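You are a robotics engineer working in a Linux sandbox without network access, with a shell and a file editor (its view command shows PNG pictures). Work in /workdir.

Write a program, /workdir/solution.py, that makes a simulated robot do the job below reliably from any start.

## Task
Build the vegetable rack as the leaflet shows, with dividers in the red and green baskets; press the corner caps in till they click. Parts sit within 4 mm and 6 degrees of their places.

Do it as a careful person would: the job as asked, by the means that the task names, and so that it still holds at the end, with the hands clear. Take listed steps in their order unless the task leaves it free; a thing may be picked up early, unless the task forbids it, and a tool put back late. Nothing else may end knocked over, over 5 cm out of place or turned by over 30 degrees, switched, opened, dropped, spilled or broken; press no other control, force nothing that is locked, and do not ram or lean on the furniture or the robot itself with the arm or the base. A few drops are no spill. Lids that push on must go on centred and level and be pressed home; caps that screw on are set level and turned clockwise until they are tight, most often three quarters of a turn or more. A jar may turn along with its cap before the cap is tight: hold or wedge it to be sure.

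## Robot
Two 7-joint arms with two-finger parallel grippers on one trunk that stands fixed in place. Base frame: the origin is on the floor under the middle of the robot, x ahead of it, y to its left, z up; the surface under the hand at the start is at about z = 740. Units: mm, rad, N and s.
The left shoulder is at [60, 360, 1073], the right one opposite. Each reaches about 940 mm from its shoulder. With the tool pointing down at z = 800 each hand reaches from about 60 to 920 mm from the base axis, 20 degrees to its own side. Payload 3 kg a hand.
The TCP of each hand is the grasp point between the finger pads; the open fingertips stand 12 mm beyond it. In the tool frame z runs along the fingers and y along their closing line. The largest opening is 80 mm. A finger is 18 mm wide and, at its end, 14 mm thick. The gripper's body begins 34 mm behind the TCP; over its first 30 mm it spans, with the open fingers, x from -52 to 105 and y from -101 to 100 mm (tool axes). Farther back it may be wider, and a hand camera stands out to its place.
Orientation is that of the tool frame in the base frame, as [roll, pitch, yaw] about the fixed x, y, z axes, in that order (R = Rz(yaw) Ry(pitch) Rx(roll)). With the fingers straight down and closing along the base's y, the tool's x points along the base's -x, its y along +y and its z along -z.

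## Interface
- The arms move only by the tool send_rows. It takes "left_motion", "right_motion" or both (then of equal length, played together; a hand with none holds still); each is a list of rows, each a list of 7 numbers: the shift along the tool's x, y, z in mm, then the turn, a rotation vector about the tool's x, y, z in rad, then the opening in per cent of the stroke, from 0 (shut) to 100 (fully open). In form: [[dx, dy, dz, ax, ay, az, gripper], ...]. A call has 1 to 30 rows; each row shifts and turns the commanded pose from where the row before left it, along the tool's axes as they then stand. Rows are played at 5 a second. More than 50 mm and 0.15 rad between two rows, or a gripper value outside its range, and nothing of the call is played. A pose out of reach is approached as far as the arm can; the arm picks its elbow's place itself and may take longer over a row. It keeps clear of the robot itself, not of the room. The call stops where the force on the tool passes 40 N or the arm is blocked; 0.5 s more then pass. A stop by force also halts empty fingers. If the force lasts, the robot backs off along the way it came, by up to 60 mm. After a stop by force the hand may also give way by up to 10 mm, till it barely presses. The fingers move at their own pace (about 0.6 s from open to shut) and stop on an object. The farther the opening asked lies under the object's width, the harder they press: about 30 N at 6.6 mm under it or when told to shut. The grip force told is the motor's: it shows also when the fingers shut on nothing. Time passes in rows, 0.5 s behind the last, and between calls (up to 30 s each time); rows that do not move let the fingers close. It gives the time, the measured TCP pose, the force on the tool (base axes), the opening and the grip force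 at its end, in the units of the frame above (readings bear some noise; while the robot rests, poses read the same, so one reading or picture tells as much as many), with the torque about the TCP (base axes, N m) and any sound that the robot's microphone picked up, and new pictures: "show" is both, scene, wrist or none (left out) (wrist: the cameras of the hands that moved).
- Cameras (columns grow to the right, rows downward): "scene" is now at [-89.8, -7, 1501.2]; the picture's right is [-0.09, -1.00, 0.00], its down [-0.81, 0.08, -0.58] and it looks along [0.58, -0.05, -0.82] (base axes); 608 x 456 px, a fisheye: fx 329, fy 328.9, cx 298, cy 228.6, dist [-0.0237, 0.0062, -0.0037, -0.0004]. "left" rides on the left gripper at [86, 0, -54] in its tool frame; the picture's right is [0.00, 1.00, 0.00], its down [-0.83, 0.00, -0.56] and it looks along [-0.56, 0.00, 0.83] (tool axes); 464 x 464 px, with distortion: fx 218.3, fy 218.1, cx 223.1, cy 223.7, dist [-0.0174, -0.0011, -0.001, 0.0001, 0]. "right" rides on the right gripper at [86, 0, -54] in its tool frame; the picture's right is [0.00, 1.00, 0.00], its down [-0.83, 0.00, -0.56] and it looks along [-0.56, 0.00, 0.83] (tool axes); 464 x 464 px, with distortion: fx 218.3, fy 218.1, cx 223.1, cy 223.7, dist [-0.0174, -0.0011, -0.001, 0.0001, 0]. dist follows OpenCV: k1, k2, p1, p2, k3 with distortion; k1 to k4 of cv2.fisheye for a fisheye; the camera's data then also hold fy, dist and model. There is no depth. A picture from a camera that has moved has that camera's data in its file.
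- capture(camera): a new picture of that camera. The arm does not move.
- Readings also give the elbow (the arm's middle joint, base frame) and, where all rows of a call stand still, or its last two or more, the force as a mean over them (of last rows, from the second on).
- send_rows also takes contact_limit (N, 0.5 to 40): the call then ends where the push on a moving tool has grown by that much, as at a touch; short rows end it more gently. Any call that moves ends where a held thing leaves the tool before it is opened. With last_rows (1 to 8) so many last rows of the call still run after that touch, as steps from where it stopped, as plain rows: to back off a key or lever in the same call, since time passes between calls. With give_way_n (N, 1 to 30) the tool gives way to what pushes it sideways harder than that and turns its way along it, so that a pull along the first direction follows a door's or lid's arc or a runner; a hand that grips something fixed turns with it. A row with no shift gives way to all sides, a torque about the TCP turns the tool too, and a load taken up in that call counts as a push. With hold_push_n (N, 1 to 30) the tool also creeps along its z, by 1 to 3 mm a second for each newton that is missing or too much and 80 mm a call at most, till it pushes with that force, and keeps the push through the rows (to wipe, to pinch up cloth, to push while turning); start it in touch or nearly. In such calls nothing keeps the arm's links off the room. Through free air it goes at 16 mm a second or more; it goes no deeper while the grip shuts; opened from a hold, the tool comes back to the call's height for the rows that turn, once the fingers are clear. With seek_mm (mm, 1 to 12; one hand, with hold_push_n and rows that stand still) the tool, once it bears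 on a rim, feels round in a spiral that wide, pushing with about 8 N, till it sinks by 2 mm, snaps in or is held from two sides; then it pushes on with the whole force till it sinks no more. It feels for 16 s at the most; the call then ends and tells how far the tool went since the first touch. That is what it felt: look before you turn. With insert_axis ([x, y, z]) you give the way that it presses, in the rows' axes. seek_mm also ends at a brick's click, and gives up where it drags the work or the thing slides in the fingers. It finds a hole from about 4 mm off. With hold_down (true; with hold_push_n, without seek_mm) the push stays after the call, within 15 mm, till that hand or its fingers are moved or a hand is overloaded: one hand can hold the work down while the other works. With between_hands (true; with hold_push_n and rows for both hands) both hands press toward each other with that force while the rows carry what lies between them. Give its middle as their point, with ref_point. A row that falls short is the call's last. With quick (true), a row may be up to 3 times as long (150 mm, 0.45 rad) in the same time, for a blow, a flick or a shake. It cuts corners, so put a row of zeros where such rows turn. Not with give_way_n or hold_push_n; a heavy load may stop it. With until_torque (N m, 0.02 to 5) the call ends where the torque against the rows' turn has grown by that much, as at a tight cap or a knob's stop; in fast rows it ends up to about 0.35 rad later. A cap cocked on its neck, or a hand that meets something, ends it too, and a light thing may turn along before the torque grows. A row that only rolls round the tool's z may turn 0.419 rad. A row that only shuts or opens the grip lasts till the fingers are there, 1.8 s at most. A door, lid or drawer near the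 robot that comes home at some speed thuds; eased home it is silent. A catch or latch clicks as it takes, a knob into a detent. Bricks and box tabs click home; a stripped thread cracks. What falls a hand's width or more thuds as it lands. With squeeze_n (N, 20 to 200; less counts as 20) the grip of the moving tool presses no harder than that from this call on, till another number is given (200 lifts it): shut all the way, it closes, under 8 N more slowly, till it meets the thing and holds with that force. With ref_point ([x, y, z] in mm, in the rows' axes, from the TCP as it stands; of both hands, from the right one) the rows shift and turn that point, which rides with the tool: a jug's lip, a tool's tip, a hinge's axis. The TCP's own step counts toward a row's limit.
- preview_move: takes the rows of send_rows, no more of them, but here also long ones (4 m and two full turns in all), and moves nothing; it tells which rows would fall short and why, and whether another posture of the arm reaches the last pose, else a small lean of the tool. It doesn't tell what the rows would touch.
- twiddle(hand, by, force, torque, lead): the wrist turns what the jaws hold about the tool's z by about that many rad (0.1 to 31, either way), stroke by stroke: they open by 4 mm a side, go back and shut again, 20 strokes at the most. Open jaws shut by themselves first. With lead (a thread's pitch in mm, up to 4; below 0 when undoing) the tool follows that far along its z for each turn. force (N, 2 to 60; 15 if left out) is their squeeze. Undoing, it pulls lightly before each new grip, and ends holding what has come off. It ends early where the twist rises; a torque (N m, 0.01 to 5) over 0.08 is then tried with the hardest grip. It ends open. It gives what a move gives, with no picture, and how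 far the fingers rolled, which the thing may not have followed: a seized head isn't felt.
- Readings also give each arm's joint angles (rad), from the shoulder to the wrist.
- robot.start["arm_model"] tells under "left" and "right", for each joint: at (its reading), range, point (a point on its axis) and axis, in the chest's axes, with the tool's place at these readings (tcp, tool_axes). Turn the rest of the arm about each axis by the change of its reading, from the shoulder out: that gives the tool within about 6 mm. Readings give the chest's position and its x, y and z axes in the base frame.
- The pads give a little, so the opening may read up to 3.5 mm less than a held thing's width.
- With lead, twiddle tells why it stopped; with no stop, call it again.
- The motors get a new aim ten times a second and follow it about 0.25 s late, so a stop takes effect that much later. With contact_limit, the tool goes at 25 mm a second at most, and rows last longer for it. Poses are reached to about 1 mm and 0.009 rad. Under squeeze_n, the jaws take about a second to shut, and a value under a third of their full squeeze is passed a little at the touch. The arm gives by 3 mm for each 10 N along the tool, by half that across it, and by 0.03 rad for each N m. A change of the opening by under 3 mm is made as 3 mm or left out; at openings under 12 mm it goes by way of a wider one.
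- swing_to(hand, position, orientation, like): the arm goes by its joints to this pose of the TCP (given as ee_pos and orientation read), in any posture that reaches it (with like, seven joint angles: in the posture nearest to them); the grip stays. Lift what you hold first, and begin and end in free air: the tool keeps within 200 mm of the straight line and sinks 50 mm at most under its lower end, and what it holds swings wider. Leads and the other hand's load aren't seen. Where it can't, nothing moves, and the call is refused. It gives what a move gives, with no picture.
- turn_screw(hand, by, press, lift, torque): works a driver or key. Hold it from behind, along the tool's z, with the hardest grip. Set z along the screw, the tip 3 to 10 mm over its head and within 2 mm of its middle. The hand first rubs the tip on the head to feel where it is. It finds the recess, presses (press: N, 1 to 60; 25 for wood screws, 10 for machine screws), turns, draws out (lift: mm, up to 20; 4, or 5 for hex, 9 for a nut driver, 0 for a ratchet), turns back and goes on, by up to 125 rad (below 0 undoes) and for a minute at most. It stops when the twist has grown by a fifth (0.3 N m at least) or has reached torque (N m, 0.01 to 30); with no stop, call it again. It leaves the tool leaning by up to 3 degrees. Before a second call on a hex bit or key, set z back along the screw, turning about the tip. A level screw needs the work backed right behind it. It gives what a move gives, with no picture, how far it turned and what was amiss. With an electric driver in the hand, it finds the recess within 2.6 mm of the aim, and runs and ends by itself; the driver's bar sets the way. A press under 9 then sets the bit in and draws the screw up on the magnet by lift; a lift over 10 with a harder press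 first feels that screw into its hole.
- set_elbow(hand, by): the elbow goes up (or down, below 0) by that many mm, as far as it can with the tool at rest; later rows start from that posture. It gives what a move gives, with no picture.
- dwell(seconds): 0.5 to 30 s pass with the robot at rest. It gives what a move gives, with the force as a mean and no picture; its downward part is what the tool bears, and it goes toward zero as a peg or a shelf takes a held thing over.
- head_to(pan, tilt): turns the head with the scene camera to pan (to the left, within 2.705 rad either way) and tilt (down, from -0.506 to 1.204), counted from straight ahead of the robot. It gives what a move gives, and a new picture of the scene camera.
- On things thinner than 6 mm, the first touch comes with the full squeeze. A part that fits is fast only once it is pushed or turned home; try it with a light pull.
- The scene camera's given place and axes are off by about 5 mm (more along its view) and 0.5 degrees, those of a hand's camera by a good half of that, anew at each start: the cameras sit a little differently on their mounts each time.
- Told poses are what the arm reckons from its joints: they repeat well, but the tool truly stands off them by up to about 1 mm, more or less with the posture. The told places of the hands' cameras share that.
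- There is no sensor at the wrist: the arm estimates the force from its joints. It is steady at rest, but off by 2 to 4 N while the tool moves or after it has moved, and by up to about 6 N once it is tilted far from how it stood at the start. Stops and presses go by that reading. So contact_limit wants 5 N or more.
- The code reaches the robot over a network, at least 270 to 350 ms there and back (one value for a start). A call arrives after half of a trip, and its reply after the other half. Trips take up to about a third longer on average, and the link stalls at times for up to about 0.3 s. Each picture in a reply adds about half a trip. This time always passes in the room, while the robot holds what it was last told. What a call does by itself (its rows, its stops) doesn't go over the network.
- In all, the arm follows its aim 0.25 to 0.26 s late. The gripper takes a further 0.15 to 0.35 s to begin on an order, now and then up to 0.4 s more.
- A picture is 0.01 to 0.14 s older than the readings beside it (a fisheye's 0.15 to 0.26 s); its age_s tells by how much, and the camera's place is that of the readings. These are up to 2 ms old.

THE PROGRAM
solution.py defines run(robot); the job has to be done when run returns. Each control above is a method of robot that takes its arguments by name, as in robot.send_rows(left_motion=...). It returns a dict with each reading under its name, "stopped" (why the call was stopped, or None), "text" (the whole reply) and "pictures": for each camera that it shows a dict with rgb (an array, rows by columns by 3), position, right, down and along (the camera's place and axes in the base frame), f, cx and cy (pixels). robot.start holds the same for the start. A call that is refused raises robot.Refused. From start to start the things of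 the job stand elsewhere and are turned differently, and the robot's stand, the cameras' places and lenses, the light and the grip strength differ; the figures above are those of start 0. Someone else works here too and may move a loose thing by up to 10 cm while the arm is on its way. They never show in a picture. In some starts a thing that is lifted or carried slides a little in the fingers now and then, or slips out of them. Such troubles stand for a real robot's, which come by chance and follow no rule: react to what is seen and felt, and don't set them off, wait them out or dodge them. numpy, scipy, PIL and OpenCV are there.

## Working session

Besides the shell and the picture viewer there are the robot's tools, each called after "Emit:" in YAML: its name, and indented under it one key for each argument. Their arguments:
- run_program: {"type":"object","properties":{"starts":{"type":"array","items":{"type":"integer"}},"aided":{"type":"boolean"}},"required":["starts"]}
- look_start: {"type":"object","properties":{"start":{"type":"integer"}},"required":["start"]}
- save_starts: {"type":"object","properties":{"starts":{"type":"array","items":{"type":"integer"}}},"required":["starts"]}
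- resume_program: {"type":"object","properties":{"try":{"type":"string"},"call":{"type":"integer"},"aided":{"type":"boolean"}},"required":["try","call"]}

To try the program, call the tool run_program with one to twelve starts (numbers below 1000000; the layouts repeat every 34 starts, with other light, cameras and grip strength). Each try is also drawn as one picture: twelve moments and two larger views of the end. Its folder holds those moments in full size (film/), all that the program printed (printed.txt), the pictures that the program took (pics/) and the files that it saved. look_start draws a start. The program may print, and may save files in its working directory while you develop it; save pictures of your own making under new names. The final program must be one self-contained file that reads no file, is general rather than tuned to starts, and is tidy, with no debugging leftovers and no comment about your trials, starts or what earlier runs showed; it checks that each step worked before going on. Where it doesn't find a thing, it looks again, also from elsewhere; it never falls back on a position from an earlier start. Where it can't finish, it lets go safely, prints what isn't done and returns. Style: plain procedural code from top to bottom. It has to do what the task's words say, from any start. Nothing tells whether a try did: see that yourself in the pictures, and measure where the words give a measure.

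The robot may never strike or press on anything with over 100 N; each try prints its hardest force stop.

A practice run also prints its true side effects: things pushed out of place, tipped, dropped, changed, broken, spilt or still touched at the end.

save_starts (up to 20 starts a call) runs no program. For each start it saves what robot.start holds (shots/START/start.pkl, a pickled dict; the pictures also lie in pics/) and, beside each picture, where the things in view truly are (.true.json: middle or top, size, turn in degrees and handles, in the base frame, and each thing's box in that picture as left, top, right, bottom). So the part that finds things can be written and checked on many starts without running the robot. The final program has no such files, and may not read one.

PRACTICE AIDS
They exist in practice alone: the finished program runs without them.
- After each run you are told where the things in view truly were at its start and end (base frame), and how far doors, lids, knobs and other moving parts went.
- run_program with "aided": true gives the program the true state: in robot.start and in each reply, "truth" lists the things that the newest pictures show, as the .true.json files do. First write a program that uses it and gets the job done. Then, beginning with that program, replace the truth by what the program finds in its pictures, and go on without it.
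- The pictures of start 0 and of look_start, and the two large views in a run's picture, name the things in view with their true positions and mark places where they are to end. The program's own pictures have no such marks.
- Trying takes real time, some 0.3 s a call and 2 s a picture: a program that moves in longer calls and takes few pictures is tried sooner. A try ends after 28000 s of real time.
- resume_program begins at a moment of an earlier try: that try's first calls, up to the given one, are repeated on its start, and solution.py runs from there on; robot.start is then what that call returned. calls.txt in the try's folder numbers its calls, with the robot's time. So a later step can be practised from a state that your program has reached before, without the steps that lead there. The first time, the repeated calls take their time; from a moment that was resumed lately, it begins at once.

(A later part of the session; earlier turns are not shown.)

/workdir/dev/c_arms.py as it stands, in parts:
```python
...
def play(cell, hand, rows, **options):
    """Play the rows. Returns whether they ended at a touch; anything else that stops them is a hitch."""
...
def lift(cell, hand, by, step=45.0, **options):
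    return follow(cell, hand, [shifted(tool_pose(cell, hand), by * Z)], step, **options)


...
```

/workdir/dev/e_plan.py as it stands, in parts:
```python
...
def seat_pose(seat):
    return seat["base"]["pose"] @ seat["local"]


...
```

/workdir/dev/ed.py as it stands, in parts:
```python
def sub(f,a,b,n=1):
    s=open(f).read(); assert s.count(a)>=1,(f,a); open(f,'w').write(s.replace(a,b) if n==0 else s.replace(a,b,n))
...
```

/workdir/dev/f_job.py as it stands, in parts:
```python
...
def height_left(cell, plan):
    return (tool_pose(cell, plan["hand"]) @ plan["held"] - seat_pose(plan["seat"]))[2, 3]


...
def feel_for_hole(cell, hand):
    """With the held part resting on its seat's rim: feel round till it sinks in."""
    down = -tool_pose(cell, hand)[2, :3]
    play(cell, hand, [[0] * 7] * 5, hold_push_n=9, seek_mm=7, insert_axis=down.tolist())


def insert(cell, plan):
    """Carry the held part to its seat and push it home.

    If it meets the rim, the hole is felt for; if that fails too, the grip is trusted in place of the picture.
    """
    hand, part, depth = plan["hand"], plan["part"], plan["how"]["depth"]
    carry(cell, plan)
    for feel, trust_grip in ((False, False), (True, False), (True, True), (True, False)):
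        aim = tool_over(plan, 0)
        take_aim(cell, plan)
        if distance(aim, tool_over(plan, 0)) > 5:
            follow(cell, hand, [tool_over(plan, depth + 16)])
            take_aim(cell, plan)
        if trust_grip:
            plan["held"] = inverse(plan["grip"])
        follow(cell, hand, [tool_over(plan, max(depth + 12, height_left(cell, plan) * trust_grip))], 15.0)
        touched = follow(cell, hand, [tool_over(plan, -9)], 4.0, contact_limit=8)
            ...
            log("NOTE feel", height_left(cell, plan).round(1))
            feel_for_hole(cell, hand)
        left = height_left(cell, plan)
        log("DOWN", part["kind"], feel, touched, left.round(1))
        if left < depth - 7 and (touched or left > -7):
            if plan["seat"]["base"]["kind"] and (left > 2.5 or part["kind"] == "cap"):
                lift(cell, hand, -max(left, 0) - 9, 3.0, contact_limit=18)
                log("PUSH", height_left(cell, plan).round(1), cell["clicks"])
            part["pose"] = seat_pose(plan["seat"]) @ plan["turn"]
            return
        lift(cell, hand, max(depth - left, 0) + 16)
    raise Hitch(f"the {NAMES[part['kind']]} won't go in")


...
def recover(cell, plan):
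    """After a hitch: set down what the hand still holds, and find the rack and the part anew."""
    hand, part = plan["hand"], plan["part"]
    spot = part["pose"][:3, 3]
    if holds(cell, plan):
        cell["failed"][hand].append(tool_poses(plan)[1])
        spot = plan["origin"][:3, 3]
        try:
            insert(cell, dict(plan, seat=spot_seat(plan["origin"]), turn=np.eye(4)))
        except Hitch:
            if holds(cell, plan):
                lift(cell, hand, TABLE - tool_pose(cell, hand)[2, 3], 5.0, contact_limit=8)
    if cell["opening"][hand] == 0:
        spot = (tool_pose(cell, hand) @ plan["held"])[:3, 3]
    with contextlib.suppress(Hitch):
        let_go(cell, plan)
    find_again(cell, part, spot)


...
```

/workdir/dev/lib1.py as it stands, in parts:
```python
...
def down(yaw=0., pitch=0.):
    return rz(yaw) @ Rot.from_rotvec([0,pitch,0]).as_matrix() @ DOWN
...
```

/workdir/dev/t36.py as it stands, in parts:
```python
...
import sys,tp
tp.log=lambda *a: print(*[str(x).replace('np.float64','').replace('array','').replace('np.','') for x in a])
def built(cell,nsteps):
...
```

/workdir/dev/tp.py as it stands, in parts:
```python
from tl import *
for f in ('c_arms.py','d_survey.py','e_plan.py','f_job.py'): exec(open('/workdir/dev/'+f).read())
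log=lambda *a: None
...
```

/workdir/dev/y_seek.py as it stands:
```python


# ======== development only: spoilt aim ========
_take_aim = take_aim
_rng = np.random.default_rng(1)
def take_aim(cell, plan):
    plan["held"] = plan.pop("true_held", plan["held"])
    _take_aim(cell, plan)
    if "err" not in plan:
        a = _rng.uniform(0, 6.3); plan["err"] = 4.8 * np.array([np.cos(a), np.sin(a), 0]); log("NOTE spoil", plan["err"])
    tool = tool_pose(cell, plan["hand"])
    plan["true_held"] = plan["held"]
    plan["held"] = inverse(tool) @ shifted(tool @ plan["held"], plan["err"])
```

```bash
cd /workdir/dev; cat a_shapes.py e_plan.py
```

```text
"""Build the vegetable rack: dividers, posts, baskets and caps in the leaflet's order.

Poses are 4x4 matrices in the base frame (mm, rad). Every part is found by matching a
model of its edges to the pictures, and looked at again before it is gripped, while it
is held over its place, and after it has been let go.
"""
import contextlib
import functools
import itertools
import re

import cv2
import numpy as np
from scipy.ndimage import maximum_filter1d
from scipy.optimize import least_squares
from scipy.spatial.transform import Rotation

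# ---------------------------------------------------------------- the kit's measures

TABLE = 740.0
BOARD = 752.0
HOLDER_TOP = 772.0
RING_TOP = 767.5
RED_RIM = 810.0
RACK_TOP = 1047.0
BASKET_HEIGHT = 50.0
BASKET_FLOOR = 46.0
WALL = (111.2, 66.2)
SOCKETS = [(sx * 103.0, sy * 58.0) for sx in (-1, 1) for sy in (-1, 1)]
SLOTS = (-36.3, 36.3)
POST_BODY = 60.0
DIVIDER_HALF = (63.5, 2.0, 28.0)
POST_PROFILE = [(0, -48), (5, -48), (7.4, -44), (7.4, -30), (11, -30),
                (11, 30), (7.4, 30), (7.4, 44), (5, 48), (0, 48)]
CAP_PROFILE = [(0, -12), (4.8, -12), (7, -8.5), (7, 0), (12.5, 0), (12.5, 10), (9.7, 15), (0, 15)]
BASKETS = ("red", "yellow", "green")
KIT = dict(red=1, yellow=1, green=1, divider=4, post=8, cap=4)
NAMES = {kind: kind + " basket" * (kind in BASKETS) for kind in KIT}

X, Y, Z = np.eye(3)


# ---------------------------------------------------------------- poses

def pose(position=(0, 0, 0), turn=(0, 0, 0)):
    T = np.eye(4)
    T[:3, :3] = Rotation.from_rotvec(np.array(turn, float)).as_matrix()
    T[:3, 3] = position
    return T


def inverse(T):
    out = np.eye(4)
    out[:3, :3] = T[:3, :3].T
    out[:3, 3] = -T[:3, 3] @ T[:3, :3]
    return out


def apply(T, points):
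    return np.asarray(points, float) @ T[:3, :3].T + T[:3, 3]


def shifted(T, by):
    return pose(by) @ T


def turn_of(T):
    return Rotation.from_matrix(T[:3, :3]).as_rotvec()


def unit(v):
    return v / np.maximum(np.linalg.norm(v, axis=-1, keepdims=True), 1e-9)


def distance(A, B):
    return np.linalg.norm(A[:3, 3] - B[:3, 3])


def heading(T):
    return np.arctan2(T[1, 0], T[0, 0])


def grid(*axes):
    return np.array(list(itertools.product(*axes)), float)


def span(reach, step):
    count = int(round(reach / step))
    return np.arange(-count, count + 1) * step


def box(x0, x1, y0, y1, z0, z1):
    return np.sort(np.array([[x0, y0, z0], [x1, y1, z1]], float), axis=0)


def box_points(corners, step):
    """Points on the faces of a box."""
    points = grid(*[np.linspace(a, b, int((b - a) / step) + 2) for a, b in corners.T])
    return points[np.isclose(points[:, None], corners).any(axis=(1, 2))]


# ---------------------------------------------------------------- shapes
# An edge sample is (point, normal of one face, normal of the other, is it on the outline).
# It shows where just one of its faces looks at the camera; a crease always shows.

def crease(point, face, outward):
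    return point, face + 0.01 * outward, -face + 0.01 * outward, False


def lathe_edges(profile, centre=(0, 0, 0), facets=32, step=6.0):
    profile = np.array(profile, float)
    runs = np.diff(profile, axis=0)
    slopes = unit(runs[:, ::-1] * [1, -1])
    edges = []
    for angle in np.arange(facets) * 2 * np.pi / facets:
        out, left, right = [np.array([np.cos(angle + d), np.sin(angle + d), 0])
                            for d in (0, np.pi / facets, -np.pi / facets)]
        for k, (run, (nr, nz)) in enumerate(zip(runs, slopes)):
            count = int(np.ceil(abs(run[1]) / step))
            for r, z in profile[k] + run * (np.arange(count)[:, None] + 0.5) / max(count, 1):
                edges.append((centre + r * out + z * Z, nr * left + nz * Z, nr * right + nz * Z, True))
            if k and runs[k - 1, 0] * run[1] > runs[k - 1, 1] * run[0]:
                (r, z), (pr, pz) = profile[k], slopes[k - 1]
                edges.append((centre + r * out + z * Z, pr * out + pz * Z, nr * out + nz * Z, True))
    return edges


def circle_creases(radius, centre, inward=False, count=24):
    outs = [np.array([np.cos(a), np.sin(a), 0]) for a in np.arange(count) * 2 * np.pi / count]
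    return [crease(centre + radius * out, Z, -out if inward else out) for out in outs]


def make_shape(edges, boxes, cloud):
    points, first, second, outline = (np.array(column) for column in zip(*edges))
    return dict(points=points, first=first, second=second, outline=outline, boxes=np.array(boxes),
                cloud=np.unique(np.round(cloud), axis=0), radius=np.linalg.norm(points, axis=1).max())


def lathe_shape(profile, creases=()):
    boxes = [box(-0.7 * r0, 0.7 * r0, -0.7 * r0, 0.7 * r0, z0, z1)
             for (r0, z0), (r1, z1) in zip(profile, profile[1:]) if r0 == r1]
    cloud = [edge[0] for edge in lathe_edges(profile, facets=12, step=8.0)]
    return make_shape(lathe_edges(profile) + list(creases), boxes, cloud)


def divider_shape():
    half = np.array(DIVIDER_HALF)
    edges = []
    for along, a, b in ((0, 1, 2), (2, 0, 1), (1, 2, 0)):
        stations = span(half[along] - 4, 5.0) if along != 1 else span(0.8, 0.4)
        for sa, sb, s in grid((-1, 1), (-1, 1), stations):
            na, nb = sa * np.eye(3)[a], sb * np.eye(3)[b]
            point = s * np.eye(3)[along] + (half[a] - 0.1) * na + (half[b] - 0.1) * nb
            edges.append((point, na, nb, True))
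            if along == 1:
                edges += [crease(point, na, nb)] * 2
    solid = np.array([-half, half])
    return make_shape(edges, [solid * [0.99, 0.8, 0.98]], box_points(solid, 8.0))


def basket_shape():
    """The origin is in the middle of the rim, x runs along the long walls."""
    low = -BASKET_HEIGHT
    edges, boxes = [], [box(-110, 110, -65, 65, low + 0.5, -BASKET_FLOOR - 0.5)]
    for x, y in SOCKETS:
        centre = np.array([x, y, 0])
        tube = lathe_edges([(0, low), (12, low), (12, 0), (0, 0)], centre, step=12.0)
        edges += [edge for edge in tube if ((edge[0] - centre)[:2] * np.sign([x, y])).max() > 9]
        edges += circle_creases(8.9, centre, inward=True) + circle_creases(11.9, centre)
        boxes.append(box(x - 8.4, x + 8.4, y - 8.4, y + 8.4, low + 0.5, -1))
    for s in (-1, 1):
        for out, along, middle, reach in ((s * X, Y, WALL[0], 42), (s * Y, X, WALL[1], 84)):
            for station in span(reach, 7.0):
                top = middle * out + station * along
                edges += [(top + 1.7 * out, Z, out, True), (top + 1.7 * out + low * Z, -Z, out, True),
                          crease(top + 1.7 * out, Z, out), crease(top - 1.7 * out, Z, -out)]
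            ends = [(middle + d) * out + d * (reach + 6) * along for d in (-1, 1)]
            boxes.append(np.sort([ends[0] + (low + 0.5) * Z, ends[1] - Z], axis=0))
    for i, j in grid(range(-7, 8), range(-3, 4)):
        for side in (X, -X, Y, -Y):
            edges.append((np.array([12 * i, 12.57 * j, -BASKET_FLOOR]) + side * [2.9, 3.1, 0], Z, -side, False))
    cloud = [box_points(solid, 9.0) for solid in boxes] + [[edge[0] for edge in edges if not edge[3]]]
    return make_shape(edges, boxes, np.vstack(cloud))


SHAPES = dict.fromkeys(BASKETS, basket_shape())
SHAPES["post"] = lathe_shape(POST_PROFILE, circle_creases(11, 30 * Z))
SHAPES["cap"] = lathe_shape(CAP_PROFILE, circle_creases(9.7, 15 * Z, count=40))
SHAPES["divider"] = divider_shape()


def finger_boxes(width):
    gap = width / 2
    tiers = ((9, 0, 14, -8, 12), (10, 8, 22, -20, -8), (11, 13, 29, -34, -20))
    return [box(-half, half, s * (gap + inner), s * (gap + outer), z0, z1)
            for half, inner, outer, z0, z1 in tiers for s in (-1, 1)]


HOLDERS = dict(post=box(-11, 11, -11, 11, -48, -31), divider=box(-67, 67, -6, 6, -28, -8))
HAND_BOXES = [box(-18, 18, -101, 101, -100, -34), box(-24, 24, -101, 101, -100, -44),
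              box(-53, 70, -18, 18, -95, -62), box(-53, -24, -18, 18, -90, -44),
              box(68, 106, -18, 18, -85, -46), box(-45, 45, -45, 45, -290, -80),
              box(-75, 45, -75, 75, -155, -105)]




# ---------------------------------------------------------------- choosing a grip

# How high a carried part is kept above things: high enough for it to slide in the jaws, where the arm's reach allows.
HOVERS = (46, 40, 34, 28)

# turns: those that leave the part as it was.  grips: tool poses in its frame, each with a cost.
# opening and width: of the jaws round it and on it.  slant: the most that their line may slope.
# lookout: the height for a last look before gripping.  depth: how far it goes into its seat.
# slips: how far it may come to lie off its grip, along and about the level line between the jaws,
# their closing line and the way down; the likeliest case first.
HANDLING = dict.fromkeys(BASKETS, dict(
    turns=HALF_TURNS, opening=32, width=(1, 6), slant=0.2, lookout=100, depth=18,
    slips=[[5, 2, 8, 0.02, 0.04, 0.015], [5, 2, 32, 0.02, 0.12, 0.015]],
    grips=[(hanging([x, WALL[1], z], yaw, lean), abs(x) / 14 + (z + 24) / 5)
           for x, z, yaw, lean in grid((-58, -20, 0, 20, 58), (-24, -14), (0, np.pi), span(0.3, 0.075))]
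    + [(hanging([WALL[0], y, -18], yaw, lean), 6)
       for y, yaw, lean in grid((-20, 0, 20), (-np.pi / 2, np.pi / 2), span(0.3, 0.075))]))
HANDLING["divider"] = dict(
    turns=HALF_TURNS + [DOWN @ turn for turn in HALF_TURNS], opening=24, width=(1.5, 6), slant=0.2, lookout=64, depth=46,
    slips=[[2, 3, 2, 0.02, 0.03, 0.02], [3, 3, 35, 0.02, 0.03, 0.02], [5, 3, 8, 0.02, 0.12, 0.02]],
    grips=[(hanging([x, 0, z + 7 * abs(lean)], 0, lean), abs(x) / 8 + (z - 7) / 1.5)
           for x, z, lean in grid(span(25, 25), (7, 12, 19), span(0.45, 0.075))])
HANDLING["post"] = dict(
    turns=SPINS + [DOWN @ spin for spin in SPINS], opening=44, width=(12, 25), slant=0.2, lookout=55, depth=18,
    slips=[[2.4, 2, 2.4, 0.02, 0.04, 1e-4], [4, 2, 30, 0.02, 0.1, 1e-4], [5, 3, 8, 0.02, 0.2, 1e-4]],
    grips=[(hanging(z * Z, 0, lean), (z - 19) / 1.5) for z in (19, 24) for lean in span(0.9, 0.15)])
HANDLING["cap"] = dict(
    turns=SPINS, opening=37, width=(19, 27), slant=0.2, lookout=35, depth=12,
    slips=[[5, 3, 10, 0.02, 0.25, 1e-4]],
    grips=[(hanging((2 + 10 * np.cos(lean) + 9 * abs(np.sin(lean))) * Z, 0, lean) @ pose(-2 * Z), 0)
           for lean in span(1.5, 0.15)]
    + [(hanging(5 * Z, 0, side * lean) @ pose(-7 * Z), 10) for side, lean in grid((-1, 1), (1.1, 1.3, 1.55))])

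# A post that has fallen over may also be taken from its side, with the fingertips, anywhere from its middle to its pin.
FALLEN_POST = dict(HANDLING["post"], opening=31, grips=HANDLING["post"]["grips"] + [
    (hanging(z * Z, 0, lean) @ pose(-short * Z), short + abs(z - 20) / 5 + 8 * (0.7 < lean < 1.3))
    for z, short, lean in grid((0, 9, 20, 40), (6, 8.5), span(1.5, 0.15)) if abs(lean) > max(1 - z / 36, 0.5)])

# Grips to pass a part on to the other hand: a flat divider across its edges, an upturned cap by its pin.
# shown: how the part is turned when the hands meet.
PASSING = dict(
    divider=dict(HANDLING["divider"], opening=80, width=(50, 60), slant=1.1, lookout=45, depth=18,
                 slips=[[3, 2, 2, 0.03, 0.03, 0.02]], shown=[np.eye(4)],
                 grips=[(pose([x, 10.5, 0], np.pi / 2 * X) @ pose(turn=np.pi * Z), (x + 50) / 4) for x in (-50, -36)]),
    cap=dict(HANDLING["cap"], opening=34, width=(10, 16), grips=[(pose(-14 * Z), 0)],
             shown=[pose(turn=side * np.pi / 2 * X) for side in (-1, 1)]))

# Places for the shut fingers, behind a part that they are to push along x: low, or high enough to pass over a ring.
SWEEPING = dict(turns=[np.eye(4)], opening=0, slant=0.2,
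                grips=[(hanging([-gap, 0, z + 9 * abs(np.sin(lean))], yaw, lean) @ pose(-12 * Z), z)
                       for gap, z, yaw, lean in grid((15, 21, 32), (1.5, 17), span(np.pi, np.pi / 2)[1:], span(0.6, 0.15))])


def clearances(heights):
    """For the fingers, the hand and the forearm: the map padded by several margins, and the cost of each's breach."""
    floored = np.maximum(heights, BOARD)
    return [[(padded(heights, margin), cost) for margin, cost in ((0, np.inf), (4, 2), (7, 1))],
            [(padded(floored, margin), cost) for margin, cost in ((0, np.inf), (3, 20), (9, 2), (18, 1))],
            [(padded(floored, margin), cost) for margin, cost in ((55, np.inf), (68, 2), (80, 1))]]


def grip_costs(cell, hand, how, kind, T, maps, headroom):
    """For a part at T: how awkward each of its turns and grips is for this arm (infinite if impossible)."""
    poses = np.array([T @ turn @ grip for turn in how["turns"] for grip, _ in how["grips"]])
    _, bearing, _, roll, *lean = about_shoulder(hand, poses).T
    tilt = np.hypot(*lean)
    strain = np.maximum(*[abs(stretch(hand, shifted(poses, rise * Z)) - 468) for rise in (0, headroom)])
    costs = (tilt / 0.35) ** 2 + ((roll + 0.4) / 2.2) ** 4 + (np.maximum(strain - 205, 0) / 22) ** 2 + bearing ** 2
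    costs[(tilt > 1.6) | (strain > 244) | (abs(roll + 0.8) > 2.7) | (abs(poses[:, 2, 1]) > how["slant"])] = np.inf
    for failed in cell["failed"][hand]:
        apart = np.linalg.norm((poses - failed)[:, :3] * [30, 30, 30, 1], axis=(1, 2))
        costs += 200 / (1 + apart) ** 1.7
    viable = np.flatnonzero(np.isfinite(costs))
    if len(viable):
        fingers = finger_cloud(how["opening"])
        fingers = carried(poses[viable], fingers[abs(fingers[:, 1]) > 0.55 * how["opening"]])
        if how is not PASSING["divider"]:
            costs[viable[fingers[..., 2].min(1) < min(underside(kind, T), BOARD) + 1]] = np.inf
        clouds = fingers, carried(poses[viable], HAND_CLOUD), forearm_points(hand, poses[viable])
        for points, margins in zip(clouds, maps):
            for heights, cost in margins:
                costs[viable[rise_needed(heights, points) > 0]] += cost
    return costs.reshape(len(how["turns"]), -1)


def seat_pose(seat):
    return seat["base"]["pose"] @ seat["local"]


def spot_seat(T):
    """A place to set a part down at that is no part of the rack."""
    return dict(base=dict(kind=None, pose=T), local=np.eye(4))


def best_plan(cell, parts, seats, liking, how):
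    """The least awkward way to bring one of the parts into one of the seats; liking adds to a pair's cost."""
    kind, maps, plans = parts[0]["kind"], clearances(relief(cell)), []
    for hand in [hand for hand in SIDES if hand != cell["waiting"]]:
        picks = [grip_costs(cell, hand, how, kind, part["pose"], maps, how["lookout"]) for part in parts]
        places = [grip_costs(cell, hand, how, kind, seat_pose(seat), maps, how["depth"] + HOVERS[-1]) for seat in seats]
        for (part, pick), (seat, place) in itertools.product(zip(parts, picks), zip(seats, places)):
            costs = pick.min(0) + place.min(0) + [cost for _, cost in how["grips"]]
            costs += distance(part["pose"], seat_pose(seat)) / 150
            n = costs.argmin()
            taken, placed = how["turns"][pick[:, n].argmin()], how["turns"][place[:, n].argmin()]
            grip = taken @ how["grips"][n][0]
            plans.append(dict(cost=costs[n] + 0.6 * (hand != cell["busy"]) + liking(part, seat), hand=hand, how=how,
                              part=part, seat=seat, grip=grip, held=inverse(grip), turn=placed @ inverse(taken)))
    return min(plans, key=lambda plan: plan["cost"])


def tool_poses(plan):
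    """Where the tool takes hold of the part, and where it lets go."""
    return plan["part"]["pose"] @ plan["grip"], seat_pose(plan["seat"]) @ plan["turn"] @ plan["grip"]


def carrying_way(cell, plan, start, goal):
    """Poses that carry the part from start to a place above the tool's goal."""
    aboves = np.array([shifted(goal, (plan["how"]["depth"] + hover) * Z) for hover in HOVERS])
    n = np.maximum(stretch(plan["hand"], aboves), EASY_STRETCH - 5).argmin()
    return route(cell, plan["hand"], start, aboves[n], plan["part"], shifted(plan["held"], (HOVERS[n] - 22) * Z))


def first_shortfall(cell, plan):
    """The first of the plan's two tool poses that the arm can't get to, or None."""
    hand, (pick, place) = plan["hand"], tool_poses(plan)
    poses = [tool_pose(cell, hand)]
    for way, goal in ((route(cell, hand, poses[0], shifted(pick, plan["how"]["lookout"] * Z)), pick),
                      (carrying_way(cell, plan, pick, place), place)):
        poses += way[1:-2:len(way) // 11 + 1] + way[-2:] + [goal]
        rows = rows_through(poses, 40, step=2000.0, turn=2.0)
        verdict = cell["robot"].preview_move(**{hand + "_motion": rows})["text"]
        if "fall short" in verdict:
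            log("PREVIEW", len(rows), verdict)
            return goal
    return None


def no_liking(part, seat):
    return 0


def choose(cell, parts, seats, liking=no_liking, how=None):
    """The best plan that the arm can really follow, or None."""
    for _ in range(12 if parts and seats else 0):
        fallen = all(part["kind"] == "post" and abs(part["pose"][2, 2]) < 0.9 for part in parts)
        plan = best_plan(cell, parts, seats, liking, how or (FALLEN_POST if fallen else HANDLING[parts[0]["kind"]]))
        log("PLAN", plan["part"]["kind"], plan["hand"], round(plan["cost"], 1), plan["part"]["pose"][:3, 3], seat_pose(plan["seat"])[:3, 3], about_shoulder(plan["hand"], np.array(tool_poses(plan)))[:, 3:].ravel(), plan["grip"][:3, 3])
        if not np.isfinite(plan["cost"]):
            break
        make_room(cell, plan["hand"])
        if first_shortfall(cell, plan) is None:
            return plan
        park(cell, plan["hand"])
        shortfall = first_shortfall(cell, plan)
        if shortfall is None:
            return plan
        cell["failed"][plan["hand"]].append(shortfall)
    return None
```

```bash
cd /workdir/runs; ls | tail -8; for r in 021_start138 021_start140; do echo == $r; grep -n "NOTE\|HITCH\|DOWN\|PUSH\|sank\|felt\|RACK" $r/log.txt | sed 's/np.float64//g; s/array//g; s/  */ /g' | cut -c1-330 | head -32; done
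```

```text
020_start128
020_start129
020_start130
020_start131
020_start136
020_start137
021_start138
021_start140
== 021_start138
67:RACK red 0.95 [ 0.04 0.25 -0.08] -0.0 
68:NOTE spoil [-4.78 -0.4 0. ]
72:RACK red 0.94 [-0.14 -0.17 -0. ] -0.0 
75:DOWN divider False True 44.1
79:RACK red 0.93 [-0.11 0.29 0.17] 0.0 
82:DOWN divider True True 32.7
84:PUSH 21.0 0
99:RACK red 0.92 [ 0.51 -0.06 -0.14] -0.001 
100:NOTE spoil [ 4.59 -1.4 0. ]
103:DOWN divider False True 24.6
105:PUSH 20.3 0
119:HITCH the divider doesn't sit in its place
129:NOTE rack 0.77 [-0.05 0.64 -0.18] 
138:NOTE search divider [570.97 6.44 752. ] [((0.86), ([564.85, 1.59, 812.64]), (-0.82), np.True_), ((0.86), ([564.85, 1.6 , 812.64]), (-0.82), np.True_), ((0.56), ([549.56, -26.35, 782.19]), (-0.11), np.True_)]
139:NOTE found divider 0.86 [564.85 1.59 812.64] -0.82 | err [-0.15 -0.41 0.64] tilt 35/35
== 021_start140
68:RACK red 0.91 [ 0.43 -0.21 0.27] -0.0 
69:NOTE spoil [-4.78 -0.4 0. ]
73:RACK red 0.92 [-0.24 -0.16 0.28] -0.001 
76:DOWN divider False True 47.8
80:RACK red 0.92 [ 0.12 -0.11 0.28] 0.0 
83:NOTE feel 47.1
85:DOWN divider True True 43.2
89:RACK red 0.92 [-0.19 1.04 0.3 ] -0.007 
92:DOWN divider True True 1.2
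107:RACK red 0.92 [0.59 0.03 0.36] -0.003 
108:NOTE spoil [ 4.59 -1.4 0. ]
111:DOWN divider False True 45.0
115:RACK red 0.92 [-0.11 -0.05 0.35] -0.001 
118:NOTE feel 45.8
119:69 l 5 t 200.1 [518.6, 35.2, 798.4] [-3.14, 0.019, 3.11] F [0.1, -0.3, 1.5] w 3.6 q [ 0.02 0.6 0.56 2.14 -0.63 0.55 1.02] the left tool went since the first touch: [3.4, -0.8, -45.5] stopped in row 5 (left hand): it sank and bears again, or is held from two sides; the commanded pose is now the measured one
120:HITCH the left arm stopped: stopped in row 5 (left hand): it sank and bears again, or is held from two sides; the commanded pose is now the measured one
126:DOWN divider False True 20.3
135:NOTE rack 0.75 [-1.81 0.56 0.46] 
142:NOTE search divider [350.38 44.91 752. ] [((0.89), ([348.45, 44.42, 788.71]), (0.99), np.True_), ((0.88), ([348.44, 44.4 , 788.71]), (0.99), np.True_), ((0.88), ([348.44, 44.42, 788.72]), (-0.99), np.True_)]
143:NOTE found divider 0.89 [348.45 44.42 788.71] 0.99 | err [ 0.45 -0.58 -0.29] tilt 9/9
153:RACK red 0.89 [ 0.42 -0.19 -0.05] 0.0 
154:NOTE spoil [2.95 3.78 0. ]
157:DOWN divider False True 43.4
161:RACK red 0.88 [-0.69 -0.08 0.37] -0.003 
164:NOTE feel 43.3
166:DOWN divider True True -0.5
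181:RACK red 0.86 [-1.27 -0.02 0.38] -0.011 
182:NOTE spoil [ 4.58 -1.45 0. ]
185:DOWN post False True 18.2
189:RACK red 0.88 [-0.09 0.39 0.3 ] -0.001 
192:NOTE feel 18.4
193:121 l 5 t 312.9 [460.7, 176.8, 859.6] [3.133, 0.014, 2.058] F [-0.6, -1.1, 0.3] w 21.1 q [-0.81 0.28 1.15 2.58 -0.56 0.49 -0.26] the left tool went since the first touch: [1.8, -0.3, -17.9] stopped in row 5 (left hand): it sank and bears again, or is held from two sides; the commanded pose is now the measured one
```

```bash
cd /workdir/runs; for r in 021_start138 021_start140; do echo == $r; grep -n "NOTE\|HITCH\|DOWN\|PUSH\|went since\|RACK" $r/log.txt | sed 's/np.float64//g; s/array//g; s/  */ /g' | sed 's/t [0-9.]* \[.*the \(left\|right\) tool went/went/' | cut -c1-200 | tail -n +22 | head -70; done; sed -n 72,86p 021_start138/log.txt | cut -c1-260;  sed -n 83,93p 021_start140/log.txt | cut -c1-420
```

```text
== 021_start138
== 021_start140
153:RACK red 0.89 [ 0.42 -0.19 -0.05] 0.0 
154:NOTE spoil [2.95 3.78 0. ]
157:DOWN divider False True 43.4
161:RACK red 0.88 [-0.69 -0.08 0.37] -0.003 
164:NOTE feel 43.3
165:102 l 5 went since the first touch: [0.5, 1.8, -43.0]
166:DOWN divider True True -0.5
181:RACK red 0.86 [-1.27 -0.02 0.38] -0.011 
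182:NOTE spoil [ 4.58 -1.45 0. ]
185:DOWN post False True 18.2
189:RACK red 0.88 [-0.09 0.39 0.3 ] -0.001 
192:NOTE feel 18.4
193:121 l 5 went since the first touch: [1.8, -0.3, -17.9] stopped in row 5 (left hand): it sank and bears again, or is held from two sides; the commanded pose is now the measured one
194:HITCH the left arm stopped: stopped in row 5 (left hand): it sank and bears again, or is held from two sides; the commanded pose is now the measured one
200:DOWN post False True 16.5
206:NOTE feel 15.9
207:130 l 5 went since the first touch: [-9.7, 2.6, -18.6] stopped in row 5 (left hand): it sank and bears again, or is held from two sides; the commanded pose is now the measured one
217:NOTE rack 0.75 [-1.13 1.22 0.45] 
224:NOTE search post [374.48 222.72 752. ] [((0.89), ([356.27, 174.35, 763.08]), (-0.0), np.True_), ((0.84), ([356.23, 174.37, 763.1 ]), (0.0), np.True_), ((0.84), ([356.23, 174.37, 763.15]), (-0.0), 
231:NOTE search post [356.27 174.35 763.08] [((0.86), ([356.63, 174.35, 762.94]), (-0.0), np.True_), ((0.83), ([356.66, 174.21, 762.69]), (-0.0), np.True_), ((0.83), ([356.68, 174.19, 762.63]), (0.0),
232:NOTE found post 0.86 [356.63 174.35 762.94] -0.0 | err [ 0.63 0.35 -0.06] tilt 90/90
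246:RACK red 0.9 [-0.11 -0.1 0.21] 0.002 
247:NOTE spoil [-1.84 4.43 0. ]
250:DOWN post False True 18.3
254:RACK red 0.89 [-0.36 -0.11 0.27] 0.0 
257:DOWN post True True 0.5
274:RACK red 0.92 [ 1. -4.91 0.03] 0.009 
275:NOTE spoil [-4.27 2.19 0. ]
279:RACK red 0.92 [0.24 0.44 0.09] 0.002 
282:DOWN post False True 19.1
286:RACK red 0.92 [-0.03 -0.07 0.1 ] 0.001 
289:NOTE feel 18.9
290:188 l 5 went since the first touch: [-4.0, 1.4, -17.8] stopped in row 5 (left hand): it sank and bears again, or is held from two sides; the commanded pose is now the measured one
291:HITCH the left arm stopped: stopped in row 5 (left hand): it sank and bears again, or is held from two sides; the commanded pose is now the measured one
297:DOWN post False True 16.6
303:NOTE feel 16.4
304:197 l 5 went since the first touch: [-4.2, 2.0, -15.8] stopped in row 5 (left hand): it sank and bears again, or is held from two sides; the commanded pose is now the measured one
314:NOTE rack 0.74 [0.18 0.06 0.22] 
321:NOTE search post [380.75 285.5 752. ] [((0.8), ([384.73, 285.13, 800.01]), (1.0), np.True_), ((0.78), ([384.45, 285.17, 800.06]), (-1.0), np.True_), ((0.78), ([384.46, 285.17, 800.1 ]), (-1.0), np
322:NOTE found post 0.8 [384.73 285.13 800.01] 1.0 | err [-0.27 0.13 0.01] tilt 0/0
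332:RACK red 0.93 [-0.04 -0.41 -0.04] -0.001 
333:NOTE spoil [ 2.31 -4.21 0. ]
336:DOWN post False True 18.4
340:RACK red 0.95 [ 0.02 -0.16 0.01] -0.002 
343:NOTE feel 18.5
344:227 l 5 went since the first touch: [0.9, -3.0, -17.7] stopped in row 5 (left hand): it sank and bears again, or is held from two sides; the commanded pose is now the measured one
345:HITCH the left arm stopped: stopped in row 5 (left hand): it sank and bears again, or is held from two sides; the commanded pose is now the measured one
351:DOWN post False True 16.8
357:NOTE feel 16.5
358:236 l 5 went since the first touch: [1.2, -3.9, -15.9] stopped in row 5 (left hand): it sank and bears again, or is held from two sides; the commanded pose is now the measured one
368:NOTE rack 0.74 [-0.71 1.19 0.16] 
375:NOTE search post [383.66 279.89 752. ] [((0.8), ([384.31, 284.7 , 800.14]), (1.0), np.True_), ((0.78), ([384.21, 284.81, 800.42]), (-1.0), np.True_), ((0.78), ([384.22, 284.81, 800.45]), (-1.0), n
376:NOTE found post 0.8 [384.31 284.7 800.14] 1.0 | err [ 0.31 -0.3 0.14] tilt 0/0
386:RACK red 0.9 [-0.01 -0.04 0.42] 0.001 
387:NOTE spoil [-4.06 2.56 0. ]
390:DOWN post False True 18.0
394:RACK red 0.91 [-0.1 -0.09 0.42] 0.0 
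397:NOTE feel 18.4
398:266 l 5 went since the first touch: [-2.9, 1.3, -17.8] stopped in row 5 (left hand): it sank and bears again, or is held from two sides; the commanded pose is now the measured one
399:HITCH the left arm stopped: stopped in row 5 (left hand): it sank and bears again, or is held from two sides; the commanded pose is now the measured one
408:DOWN post False True 15.9
414:NOTE feel 16.1
415:277 l 5 went since the first touch: [-3.9, 1.9, -15.8] stopped in row 5 (left hand): it sank and bears again, or is held from two sides; the commanded pose is now the measured one
425:NOTE rack 0.74 [ 0.57 -0.34 0.2 ] 
432:NOTE search post [381.9 280.96 752. ] [((0.78), ([384.42, 284.84, 800.07]), (1.0), np.True_), ((0.77), ([384.27, 284.84, 800.1 ]), (-1.0), np.True_), ((0.77), ([384.26, 284.87, 800.12]), (-1.0), n
433:NOTE found post 0.78 [384.42 284.84 800.07] 1.0 | err [ 0.42 -0.16 0.07] tilt 0/0
443:RACK red 0.85 [-0.27 -0.3 0.05] -0.001 
444:NOTE spoil [-4.56 -1.51 0. ]
447:DOWN post False True 18.0
451:RACK red 0.86 [0.31 0.11 0.08] -0.001 
RACK red 0.94 [-0.14 -0.17 -0.  ] -0.0 
39 r 1  t 126.7 [576.4, -65.2, 856.8] [-3.138, -0.002, 3.14] F [0.0, 0.1, -0.9] w 3.6 q [ 0.02  0.51  0.51  2.04 -0.39  0.69  0.78]
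40 r 17 8 t 128.8 [576.6, -64.8, 843.4] [-3.14, 0.002, 3.142] F [-1.8, 0.9, 1.2] w 3.6 q [ 0.04  0.54  0.49  2.04 -0.41  0.66  0.79] stopped in row 6 (right hand): the force on the tool changed by as much as was asked; the commanded pose now lies on the row's 
DOWN divider False True 44.1
41 r 1  t 130.0 [576.3, -65.4, 861.4] [-3.139, -0.007, 3.14] F [0.3, -0.6, -0.4] w 3.6 q [ 0.02  0.5   0.51  2.04 -0.37  0.7   0.77]
42 capture right taken
HELD divider 0.98 [-0.65  0.68  0.06] [ 0.   -0.01 -0.  ] | err [ 1.53  0.3  -0.91] tilt 1/2
RACK red 0.93 [-0.11  0.29  0.17] 0.0 
43 r 1  t 132.0 [574.7, -65.1, 857.6] [-3.14, -0.016, 3.14] F [-0.6, -0.6, 1.1] w 3.6 q [ 0.02  0.51  0.51  2.04 -0.37  0.7   0.76]
44 r 17 8 t 134.7 [575.4, -65.2, 832.0] [-3.14, -0.009, -3.141] F [-0.8, -0.5, -0.2] w 3.6 q [ 0.05  0.56  0.47  2.03 -0.41  0.65  0.79] stopped in row 9 (right hand): the force on the tool changed by as much as was asked; the commanded pose now lies on the ro
DOWN divider True True 32.7
45 r 14 18 t 137.2 [574.7, -64.7, 820.3] [3.139, -0.007, -3.14] F [-0.6, -0.1, 1.1] w 3.6 q [ 0.06  0.58  0.46  2.03 -0.42  0.62  0.79] stopped in row 8 (right hand): the force on the tool changed by as much as was asked; the commanded pose now lies on the row
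PUSH 21.0 0
46 r 1  t 138.6 [574.8, -65.5, 820.7] [3.138, -0.01, -3.14] F [-0.5, 0.2, 2.5] w 23.5 q [ 0.06  0.58  0.46  2.03 -0.41  0.63  0.79]
47 r 2  t 139.9 [575.6, -65.6, 869.5] [3.137, -0.016, -3.14] F [-0.3, 0.0, 0.2] w 23.5 q [ 0.02  0.48  0.51  2.04 -0.34  0.72  0.74]
NOTE feel 47.1
46 l 5  t 154.0 [530.5, 104.9, 839.4] [3.138, 0.016, -3.122] F [-0.3, 1.2, 7.1] w 3.6 q [-0.15  0.44  0.62  2.26 -0.5   0.56  0.87] the left tool went since the first touch: [4.9, -1.8, -3.6]
DOWN divider True True 43.2
47 l 1  t 155.1 [529.8, 104.6, 854.9] [3.136, -0.002, -3.122] F [0.3, -0.1, -1.1] w 3.6 q [-0.18  0.41  0.66  2.26 -0.45  0.6   0.83]
48 capture left taken
HELD divider 0.94 [-1.03  0.43 -0.23] [-0. -0.  0.] | err [ 0.12 -0.75  2.07] tilt 0/4
RACK red 0.92 [-0.19  1.04  0.3 ] -0.007 
49 l 1  t 157.1 [520.0, 107.7, 856.7] [-3.136, 0.0, 3.135] F [0.3, -0.1, -0.5] w 3.6 q [-0.21  0.38  0.68  2.3  -0.43  0.58  0.8 ]
50 l 17 8 t 161.3 [520.3, 106.4, 800.2] [3.136, 0.002, 3.126] F [0.5, 0.5, -0.1] w 3.6 q [-0.09  0.52  0.54  2.27 -0.57  0.49  0.89] stopped in row 17 (left hand): the force on the tool changed by as much as was asked; the commanded pose now lies on the row's line, as far along as the tool go
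DOWN divider True True 1.2
51 l 1  t 162.8 [520.3, 106.4, 800.4] [3.136, 0.004, 3.126] F [0.0, 0.2, 0.4] w 24.5 q [-0.09  0.52  0.54  2.27 -0.57  0.49  0.89]
```

```bash
cd /workdir/dev; cat ed.py; python3 - <<'E'
from ed import *
sub('f_job.py','''    play(cell, hand, [[0] * 7] * 5, hold_push_n=9, seek_mm=7, insert_axis=down.tolist())
''','''    with contextlib.suppress(Hitch):
        play(cell, hand, [[0] * 7] * 5, hold_push_n=9, seek_mm=7, insert_axis=down.tolist())
''')
sub('f_job.py','''    for feel, trust_grip in ((False, False), (True, False), (True, True), (True, False)):
''','''    for feel, trust_grip, leeway in ((False, False, 12), (True, False, 12), (True, True, 12), (True, False, depth)):
''')
sub('f_job.py','''            part["pose"] = seat_pose(plan["seat"]) @ plan["turn"]
            return
        lift(cell, hand, max(depth - left, 0) + 16)
''','''            if height_left(cell, plan) < leeway:
                part["pose"] = seat_pose(plan["seat"]) @ plan["turn"]
                return
        lift(cell, hand, max(depth - height_left(cell, plan), 0) + 16)
''')
E
./mk.sh a_shapes.py b_vision.py c_arms.py d_survey.py e_plan.py f_job.py y_seek.py z_debug.py
```

```text
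def sub(f,a,b,n=1):
    s=open(f).read(); assert s.count(a)>=1,(f,a); open(f,'w').write(s.replace(a,b) if n==0 else s.replace(a,b,n))
def between(f,a,b,new):
    s=open(f).read(); i=s.index(a); j=s.index(b,i) if b else len(s); open(f,'w').write(s[:i]+new+s[j:])
built
```

Emit:
run_program:
  starts: [138,140,141]
  aided: true

```text
start 138: the program ran to its end; ended at 303 s after 122 calls; force stops 0; side effects: none; picture: runs/022_start138/film.png
truly, at the start (base frame, mm): yellow rack basket middle [569.0, 272.0, 777.0], turned -78.0 degrees; green rack basket middle [583.0, -366.0, 777.0], turned 93.0 degrees; rack post middle [435.0, 120.0, 800.0], turned -90.0 degrees; rack post middle [435.0, 185.0, 800.0], turned -90.0 degrees; rack post middle [365.0, 120.0, 800.0], turned -90.0 degrees; rack post middle [365.0, 185.0, 800.0], turned -90.0 degrees; rack post middle [435.0, -180.0, 800.0], turned -90.0 degrees; rack post middle [435.0, -245.0, 800.0], turned -90.0 degrees; rack post middle [365.0, -180.0, 800.0], turned -90.0 degrees; rack post middle [365.0, -245.0, 800.0], turned -90.0 degrees; basket divider middle [400.0, 45.0, 780.0], turned -90.0 degrees; basket divider middle [400.0, -5.0, 780.0], turned -90.0 degrees; basket divider middle [400.0, -55.0, 780.0], turned -90.0 degrees; basket divider middle [400.0, -105.0, 780.0], turned -90.0 degrees; corner cap middle [391.0, 304.0, 765.0], turned -131.0 degrees; corner cap middle [403.0, 248.0, 765.0], turned 132.0 degrees
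truly, at the end (base frame, mm): yellow rack basket middle [569.0, 272.0, 777.0], turned -78.0 degrees; green rack basket middle [583.0, -366.0, 777.0], turned 93.0 degrees; rack post middle [435.0, 120.0, 800.0], turned -90.0 degrees; rack post middle [435.0, 185.0, 800.0], turned -90.0 degrees; rack post middle [365.0, 120.0, 800.0], turned -90.0 degrees; rack post middle [365.0, 185.0, 800.0], turned -90.0 degrees; rack post middle [435.0, -180.0, 800.0], turned -90.0 degrees; rack post middle [435.0, -245.0, 800.0], turned -90.0 degrees; rack post middle [365.0, -180.0, 800.0], turned -90.0 degrees; rack post middle [365.0, -245.0, 800.0], turned -90.0 degrees; basket divider middle [400.0, 45.0, 780.0], turned -90.0 degrees; basket divider middle [567.0, -1.0, 813.0], turned -88.0 degrees; basket divider middle [574.0, -62.0, 813.0], turned -91.0 degrees; basket divider middle [400.0, -105.0, 780.0], turned -90.0 degrees; corner cap middle [391.0, 304.0, 765.0], turned -131.0 degrees; corner cap middle [403.0, 248.0, 765.0], turned 132.0 degrees
Trying again, as the divider doesn't sit in its place.
Stopped, as no grip gets a divider to its place. Not done: dividers on the red basket, posts on the red basket, yellow basket on the red basket, posts on the yellow basket, green basket on the yellow basket, dividers on the green basket, caps on the green basket.

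start 140: the program ran to its end; ended at 1064 s after 473 calls; force stops 0; side effects: none; picture: runs/022_start140/film.png
truly, at the start (base frame, mm): yellow rack basket middle [520.0, 345.0, 777.0], turned -90.0 degrees; green rack basket middle [546.0, -257.0, 777.0], turned 98.0 degrees; rack post middle [385.0, 220.0, 800.0], turned -90.0 degrees; rack post middle [385.0, 285.0, 800.0], turned -90.0 degrees; rack post middle [315.0, 220.0, 800.0], turned -90.0 degrees; rack post middle [315.0, 285.0, 800.0], turned -90.0 degrees; rack post middle [385.0, -80.0, 800.0], turned -90.0 degrees; rack post middle [385.0, -145.0, 800.0], turned -90.0 degrees; rack post middle [315.0, -80.0, 800.0], turned -90.0 degrees; rack post middle [315.0, -145.0, 800.0], turned -90.0 degrees; basket divider middle [350.0, 145.0, 780.0], turned -90.0 degrees; basket divider middle [350.0, 95.0, 780.0], turned -90.0 degrees; basket divider middle [350.0, 45.0, 780.0], turned -90.0 degrees; basket divider middle [350.0, -5.0, 780.0], turned -90.0 degrees; corner cap middle [271.0, 224.0, 765.0], turned -70.0 degrees; corner cap middle [303.0, 441.0, 765.0], turned -17.0 degrees
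truly, at the end (base frame, mm): yellow rack basket middle [522.0, 76.0, 895.0], turned -89.0 degrees; green rack basket middle [522.0, 76.0, 1005.0], turned 91.0 degrees; rack post middle [461.0, 177.0, 840.0], turned -81.0 degrees; rack post middle [461.0, 177.0, 950.0], turned -100.0 degrees; rack post middle [577.0, 180.0, 950.0], turned -110.0 degrees; rack post middle [466.0, -29.0, 840.0], turned -81.0 degrees; rack post middle [466.0, -29.0, 950.0], turned -71.0 degrees; rack post middle [583.0, -25.0, 950.0], turned -52.0 degrees; basket divider middle [521.0, 112.0, 1012.0], turned -89.0 degrees; basket divider middle [519.0, 112.0, 792.0], turned -88.0 degrees; basket divider middle [523.0, 40.0, 792.0], turned 92.0 degrees; basket divider middle [523.0, 39.0, 1012.0], turned -89.0 degrees; corner cap middle [461.0, 177.0, 1032.0], turned -143.0 degrees; corner cap middle [577.0, 180.0, 1032.0], turned -76.0 degrees; corner cap middle [467.0, -29.0, 1032.0], turned -171.0 degrees; corner cap middle [583.0, -26.0, 1032.0], turned -154.0 degrees
Trying again, as the divider won't go in.
The rack is built; 4 clicks were heard.

start 141: the program ran to its end; ended at 978 s after 412 calls; force stops 0; side effects: none; picture: runs/022_start141/film.png
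truly, at the start (base frame, mm): yellow rack basket middle [520.0, 345.0, 777.0], turned -90.0 degrees; green rack basket middle [591.0, -272.0, 777.0], turned 83.0 degrees; rack post middle [385.0, 220.0, 800.0], turned -90.0 degrees; rack post middle [385.0, 285.0, 800.0], turned -90.0 degrees; rack post middle [315.0, 220.0, 800.0], turned -90.0 degrees; rack post middle [315.0, 285.0, 800.0], turned -90.0 degrees; rack post middle [385.0, -80.0, 800.0], turned -90.0 degrees; rack post middle [385.0, -145.0, 800.0], turned -90.0 degrees; rack post middle [315.0, -80.0, 800.0], turned -90.0 degrees; rack post middle [315.0, -145.0, 800.0], turned -90.0 degrees; basket divider middle [350.0, 145.0, 780.0], turned -90.0 degrees; basket divider middle [350.0, 95.0, 780.0], turned -90.0 degrees; basket divider middle [350.0, 45.0, 780.0], turned -90.0 degrees; basket divider middle [350.0, -5.0, 780.0], turned -90.0 degrees; corner cap middle [422.0, 339.0, 765.0], turned -16.0 degrees; corner cap middle [254.0, 150.0, 753.0], turned -124.0 degrees
truly, at the end (base frame, mm): yellow rack basket middle [517.0, 68.0, 895.0], turned -91.0 degrees; green rack basket middle [518.0, 68.0, 1005.0], turned 89.0 degrees; rack post middle [460.0, 172.0, 840.0], turned -83.0 degrees; rack post middle [576.0, 171.0, 840.0], turned -90.0 degrees; rack post middle [461.0, 171.0, 950.0], turned -88.0 degrees; rack post middle [577.0, 170.0, 950.0], turned -121.0 degrees; rack post middle [458.0, -34.0, 840.0], turned -72.0 degrees; rack post middle [458.0, -35.0, 950.0], turned -59.0 degrees; basket divider middle [519.0, 104.0, 1012.0], turned -91.0 degrees; basket divider middle [518.0, 104.0, 792.0], turned -90.0 degrees; basket divider middle [517.0, 32.0, 1012.0], turned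 -91.0 degrees; corner cap middle [461.0, 171.0, 1032.0], turned -107.0 degrees; corner cap middle [459.0, -35.0, 1032.0], turned -139.0 degrees; corner cap middle [577.0, 170.0, 1032.0], turned -33.0 degrees; corner cap middle [575.0, -36.0, 1032.0], turned -22.0 degrees
Trying again, as the left arm stopped: stopped in row 8 (left hand): the held thing left the tool; the commanded pose is now the measured one.
The rack is built; 4 clicks were heard.
```

```bash
cd /workdir/runs; for r in 022_start138; do echo == $r; grep -n "NOTE\|HITCH\|DOWN\|PUSH\|went since\|HOME\|HELD" $r/log.txt | sed 's/np.float64//g; s/array//g; s/  */ /g' | sed 's/t [0-9.]* \[.*the \(left\|right\) tool went/went/' | cut -c1-200 | head -70; done; for r in 022_start140 022_start141; do echo == $r; grep "DOWN\|PUSH\|HITCH" $r/log.txt | cut -c1-60 | tr '\n' ';' | sed 's/DOWN //g; s/False/F/g; s/True/T/g'; echo; done
```

```text
== 022_start138
66:HELD divider 0.99 [ 0.88 -0.56 0.32] [-0. 0. 0.] | err [ 0.68 0.16 -0.12] tilt 0/1
68:NOTE spoil [-4.78 -0.4 0. ]
71:HELD divider 0.99 [ 0.15 -0.5 0.05] [ 0. 0. -0.] | err [ 1.12 -0.55 0.02] tilt 0/0
75:DOWN divider False True 44.2
78:HELD divider 0.82 [-0.96 0.61 -0.25] [ 0. -0. 0.] | err [ 1.44 -0.27 0.68] tilt 0/2
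82:DOWN divider True True 23.4
84:PUSH 22.0 0
87:HELD divider 0.8 [ 0.09 -0.22 0.02] [0. 0. 0.] | err [-0.14 -0.53 -1.05] tilt 0/24
91:DOWN divider True True 21.5
93:PUSH 21.4 0
96:HELD divider 0.89 [ 0.33 0.47 -15.54] [0. 0. 0.] | err [-0.49 -0.07 14.3 ] tilt 0/23
100:HELD divider 0.81 [ 0.38 -0. 0.17] [ 0. 0. -0.] | err [-0.29 0.85 14.83] tilt 0/23
104:DOWN divider True True 37.5
106:PUSH 37.4 0
111:HOME divider 0.6 [ 3.88 -2.48 3.45] [-0. -0. -0.] | err [ 0.82 -6.97 -18.55] tilt 0/28
120:HELD divider 0.98 [-0.11 -1.22 0.12] [-0. -0.01 -0. ] | err [ 1.09 -0.64 0.28] tilt 0/0
122:NOTE spoil [ 4.59 -1.4 0. ]
125:HELD divider 0.97 [0.05 0.55 0.04] [0. 0. 0.] | err [ 0.79 -0.58 -0.06] tilt 0/0
129:DOWN divider False True 37.0
131:PUSH 20.4 0
134:HELD divider 0.9 [ 3.34 0. -18.11] [-0. 0. 0.] | err [-1.29 0.06 15.97] tilt 0/23
138:HELD divider 0.89 [ 0.57 -0.32 0.18] [ 0. 0. -0.] | err [-1.28 -0.07 16.76] tilt 0/23
142:DOWN divider True True 38.6
144:PUSH 38.4 0
147:HELD divider 0.93 [-0.42 0.38 -0.15] [-0. -0. 0.] | err [-0.95 0.03 16.61] tilt 0/23
151:DOWN divider True True 20.6
153:PUSH 20.5 0
156:HELD divider 0.93 [-0.48 0.23 -0.17] [-0. -0. 0.] | err [-1.35 -0.18 15.68] tilt 0/23
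160:HELD divider 0.92 [ 0.19 -0.26 0.05] [ 0. 0. -0.] | err [-1.49 -0.11 16.42] tilt 0/23
164:DOWN divider True True 38.8
166:PUSH 38.5 0
171:HOME divider 0.63 [-4.21 -4.45 5.19] [ 0. 0. -0.] | err [ -0.6 -2.2 -16.81] tilt 0/27
179:HOME divider 0.58 [-1.36 -2.5 -7.64] [-0. -0. -0.] | err [ 3.29 4.69 -28.64] tilt 0/33
180:HITCH the divider doesn't sit in its place
190:NOTE rack 0.76 [0.72 0.32 0.06] 
199:NOTE search divider [571.7 6.17 752. ] [((0.85), ([567.15, -1.37, 813.09]), (-0.84), np.True_), ((0.84), ([567.16, -1.37, 813.1 ]), (-0.84), np.True_), ((0.84), ([567.16, -1.36, 813.1 ]), (-0.84),
200:NOTE found divider 0.85 [567.15 -1.37 813.09] -0.84 | err [ 0.15 -0.37 0.09] tilt 33/33
== 022_start140
divider F T 42.8;divider T T -0.8;divider F T 46.5;divider T T 35.1;PUSH 22.4 0;divider T T 29.3;PUSH 25.5 0;divider T T 42.6;HITCH the divider won't go in;divider F T 57.6;divider T T 29.2;divider T T 16.2;divider T T 35.4;divider F T 44.6;divider T T -0.3;post F T 18.3;post T T 0.4;post F T 18.1;post T T 0.9;post F T 18.4;post T T 0.4;post F T 18.6;post T T 0.4;yellow F T 18.0;yellow T T 19.0;yellow T T 0.1;post F T 18.8;post T T 0.9;post F T 17.5;post T T 0.0;post F T 18.2;post T T 0.3;post F T 17.2;post T T 0.1;green F T 18.9;green T T 19.5;green T T -0.7;divider F T 42.6;divider T T -0.5;divider F T 42.6;divider T T -0.4;cap F T 11.7;cap T T -0.1;PUSH 0.0 1;cap F T 12.0;cap T T 0.9;PUSH 0.4 2;cap F T 11.6;cap T T 0.4;PUSH 0.2 3;cap F T 11.0;cap T T 0.1;PUSH -0.1 4;
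== 022_start141
divider F T 45.1;divider T T -0.2;divider F T 44.9;divider T T 0.6;post F T 17.9;post T T 0.3;post F T 17.6;post T T 0.3;post F T -0.1;post F T 17.2;post T T 0.5;yellow F T 17.9;yellow T T 19.2;yellow T T -0.2;post F T 17.7;post T T 0.4;post F T 17.6;post T T -0.4;post F T 1.2;post F T 0.2;green F T 18.2;green T T 19.6;green T T 0.4;divider F T 43.8;divider T T 0.0;divider F T 43.0;divider T T -0.2;cap F T 11.8;cap T T 0.6;PUSH 0.6 1;cap F T 10.9;cap T T 0.0;PUSH -0.4 2;cap F T 0.8;PUSH 0.5 3;HITCH the left arm stopped: stopped in row 8 (left hand): th;cap F T 10.9;cap T T 0.1;PUSH -0.3 4;
```

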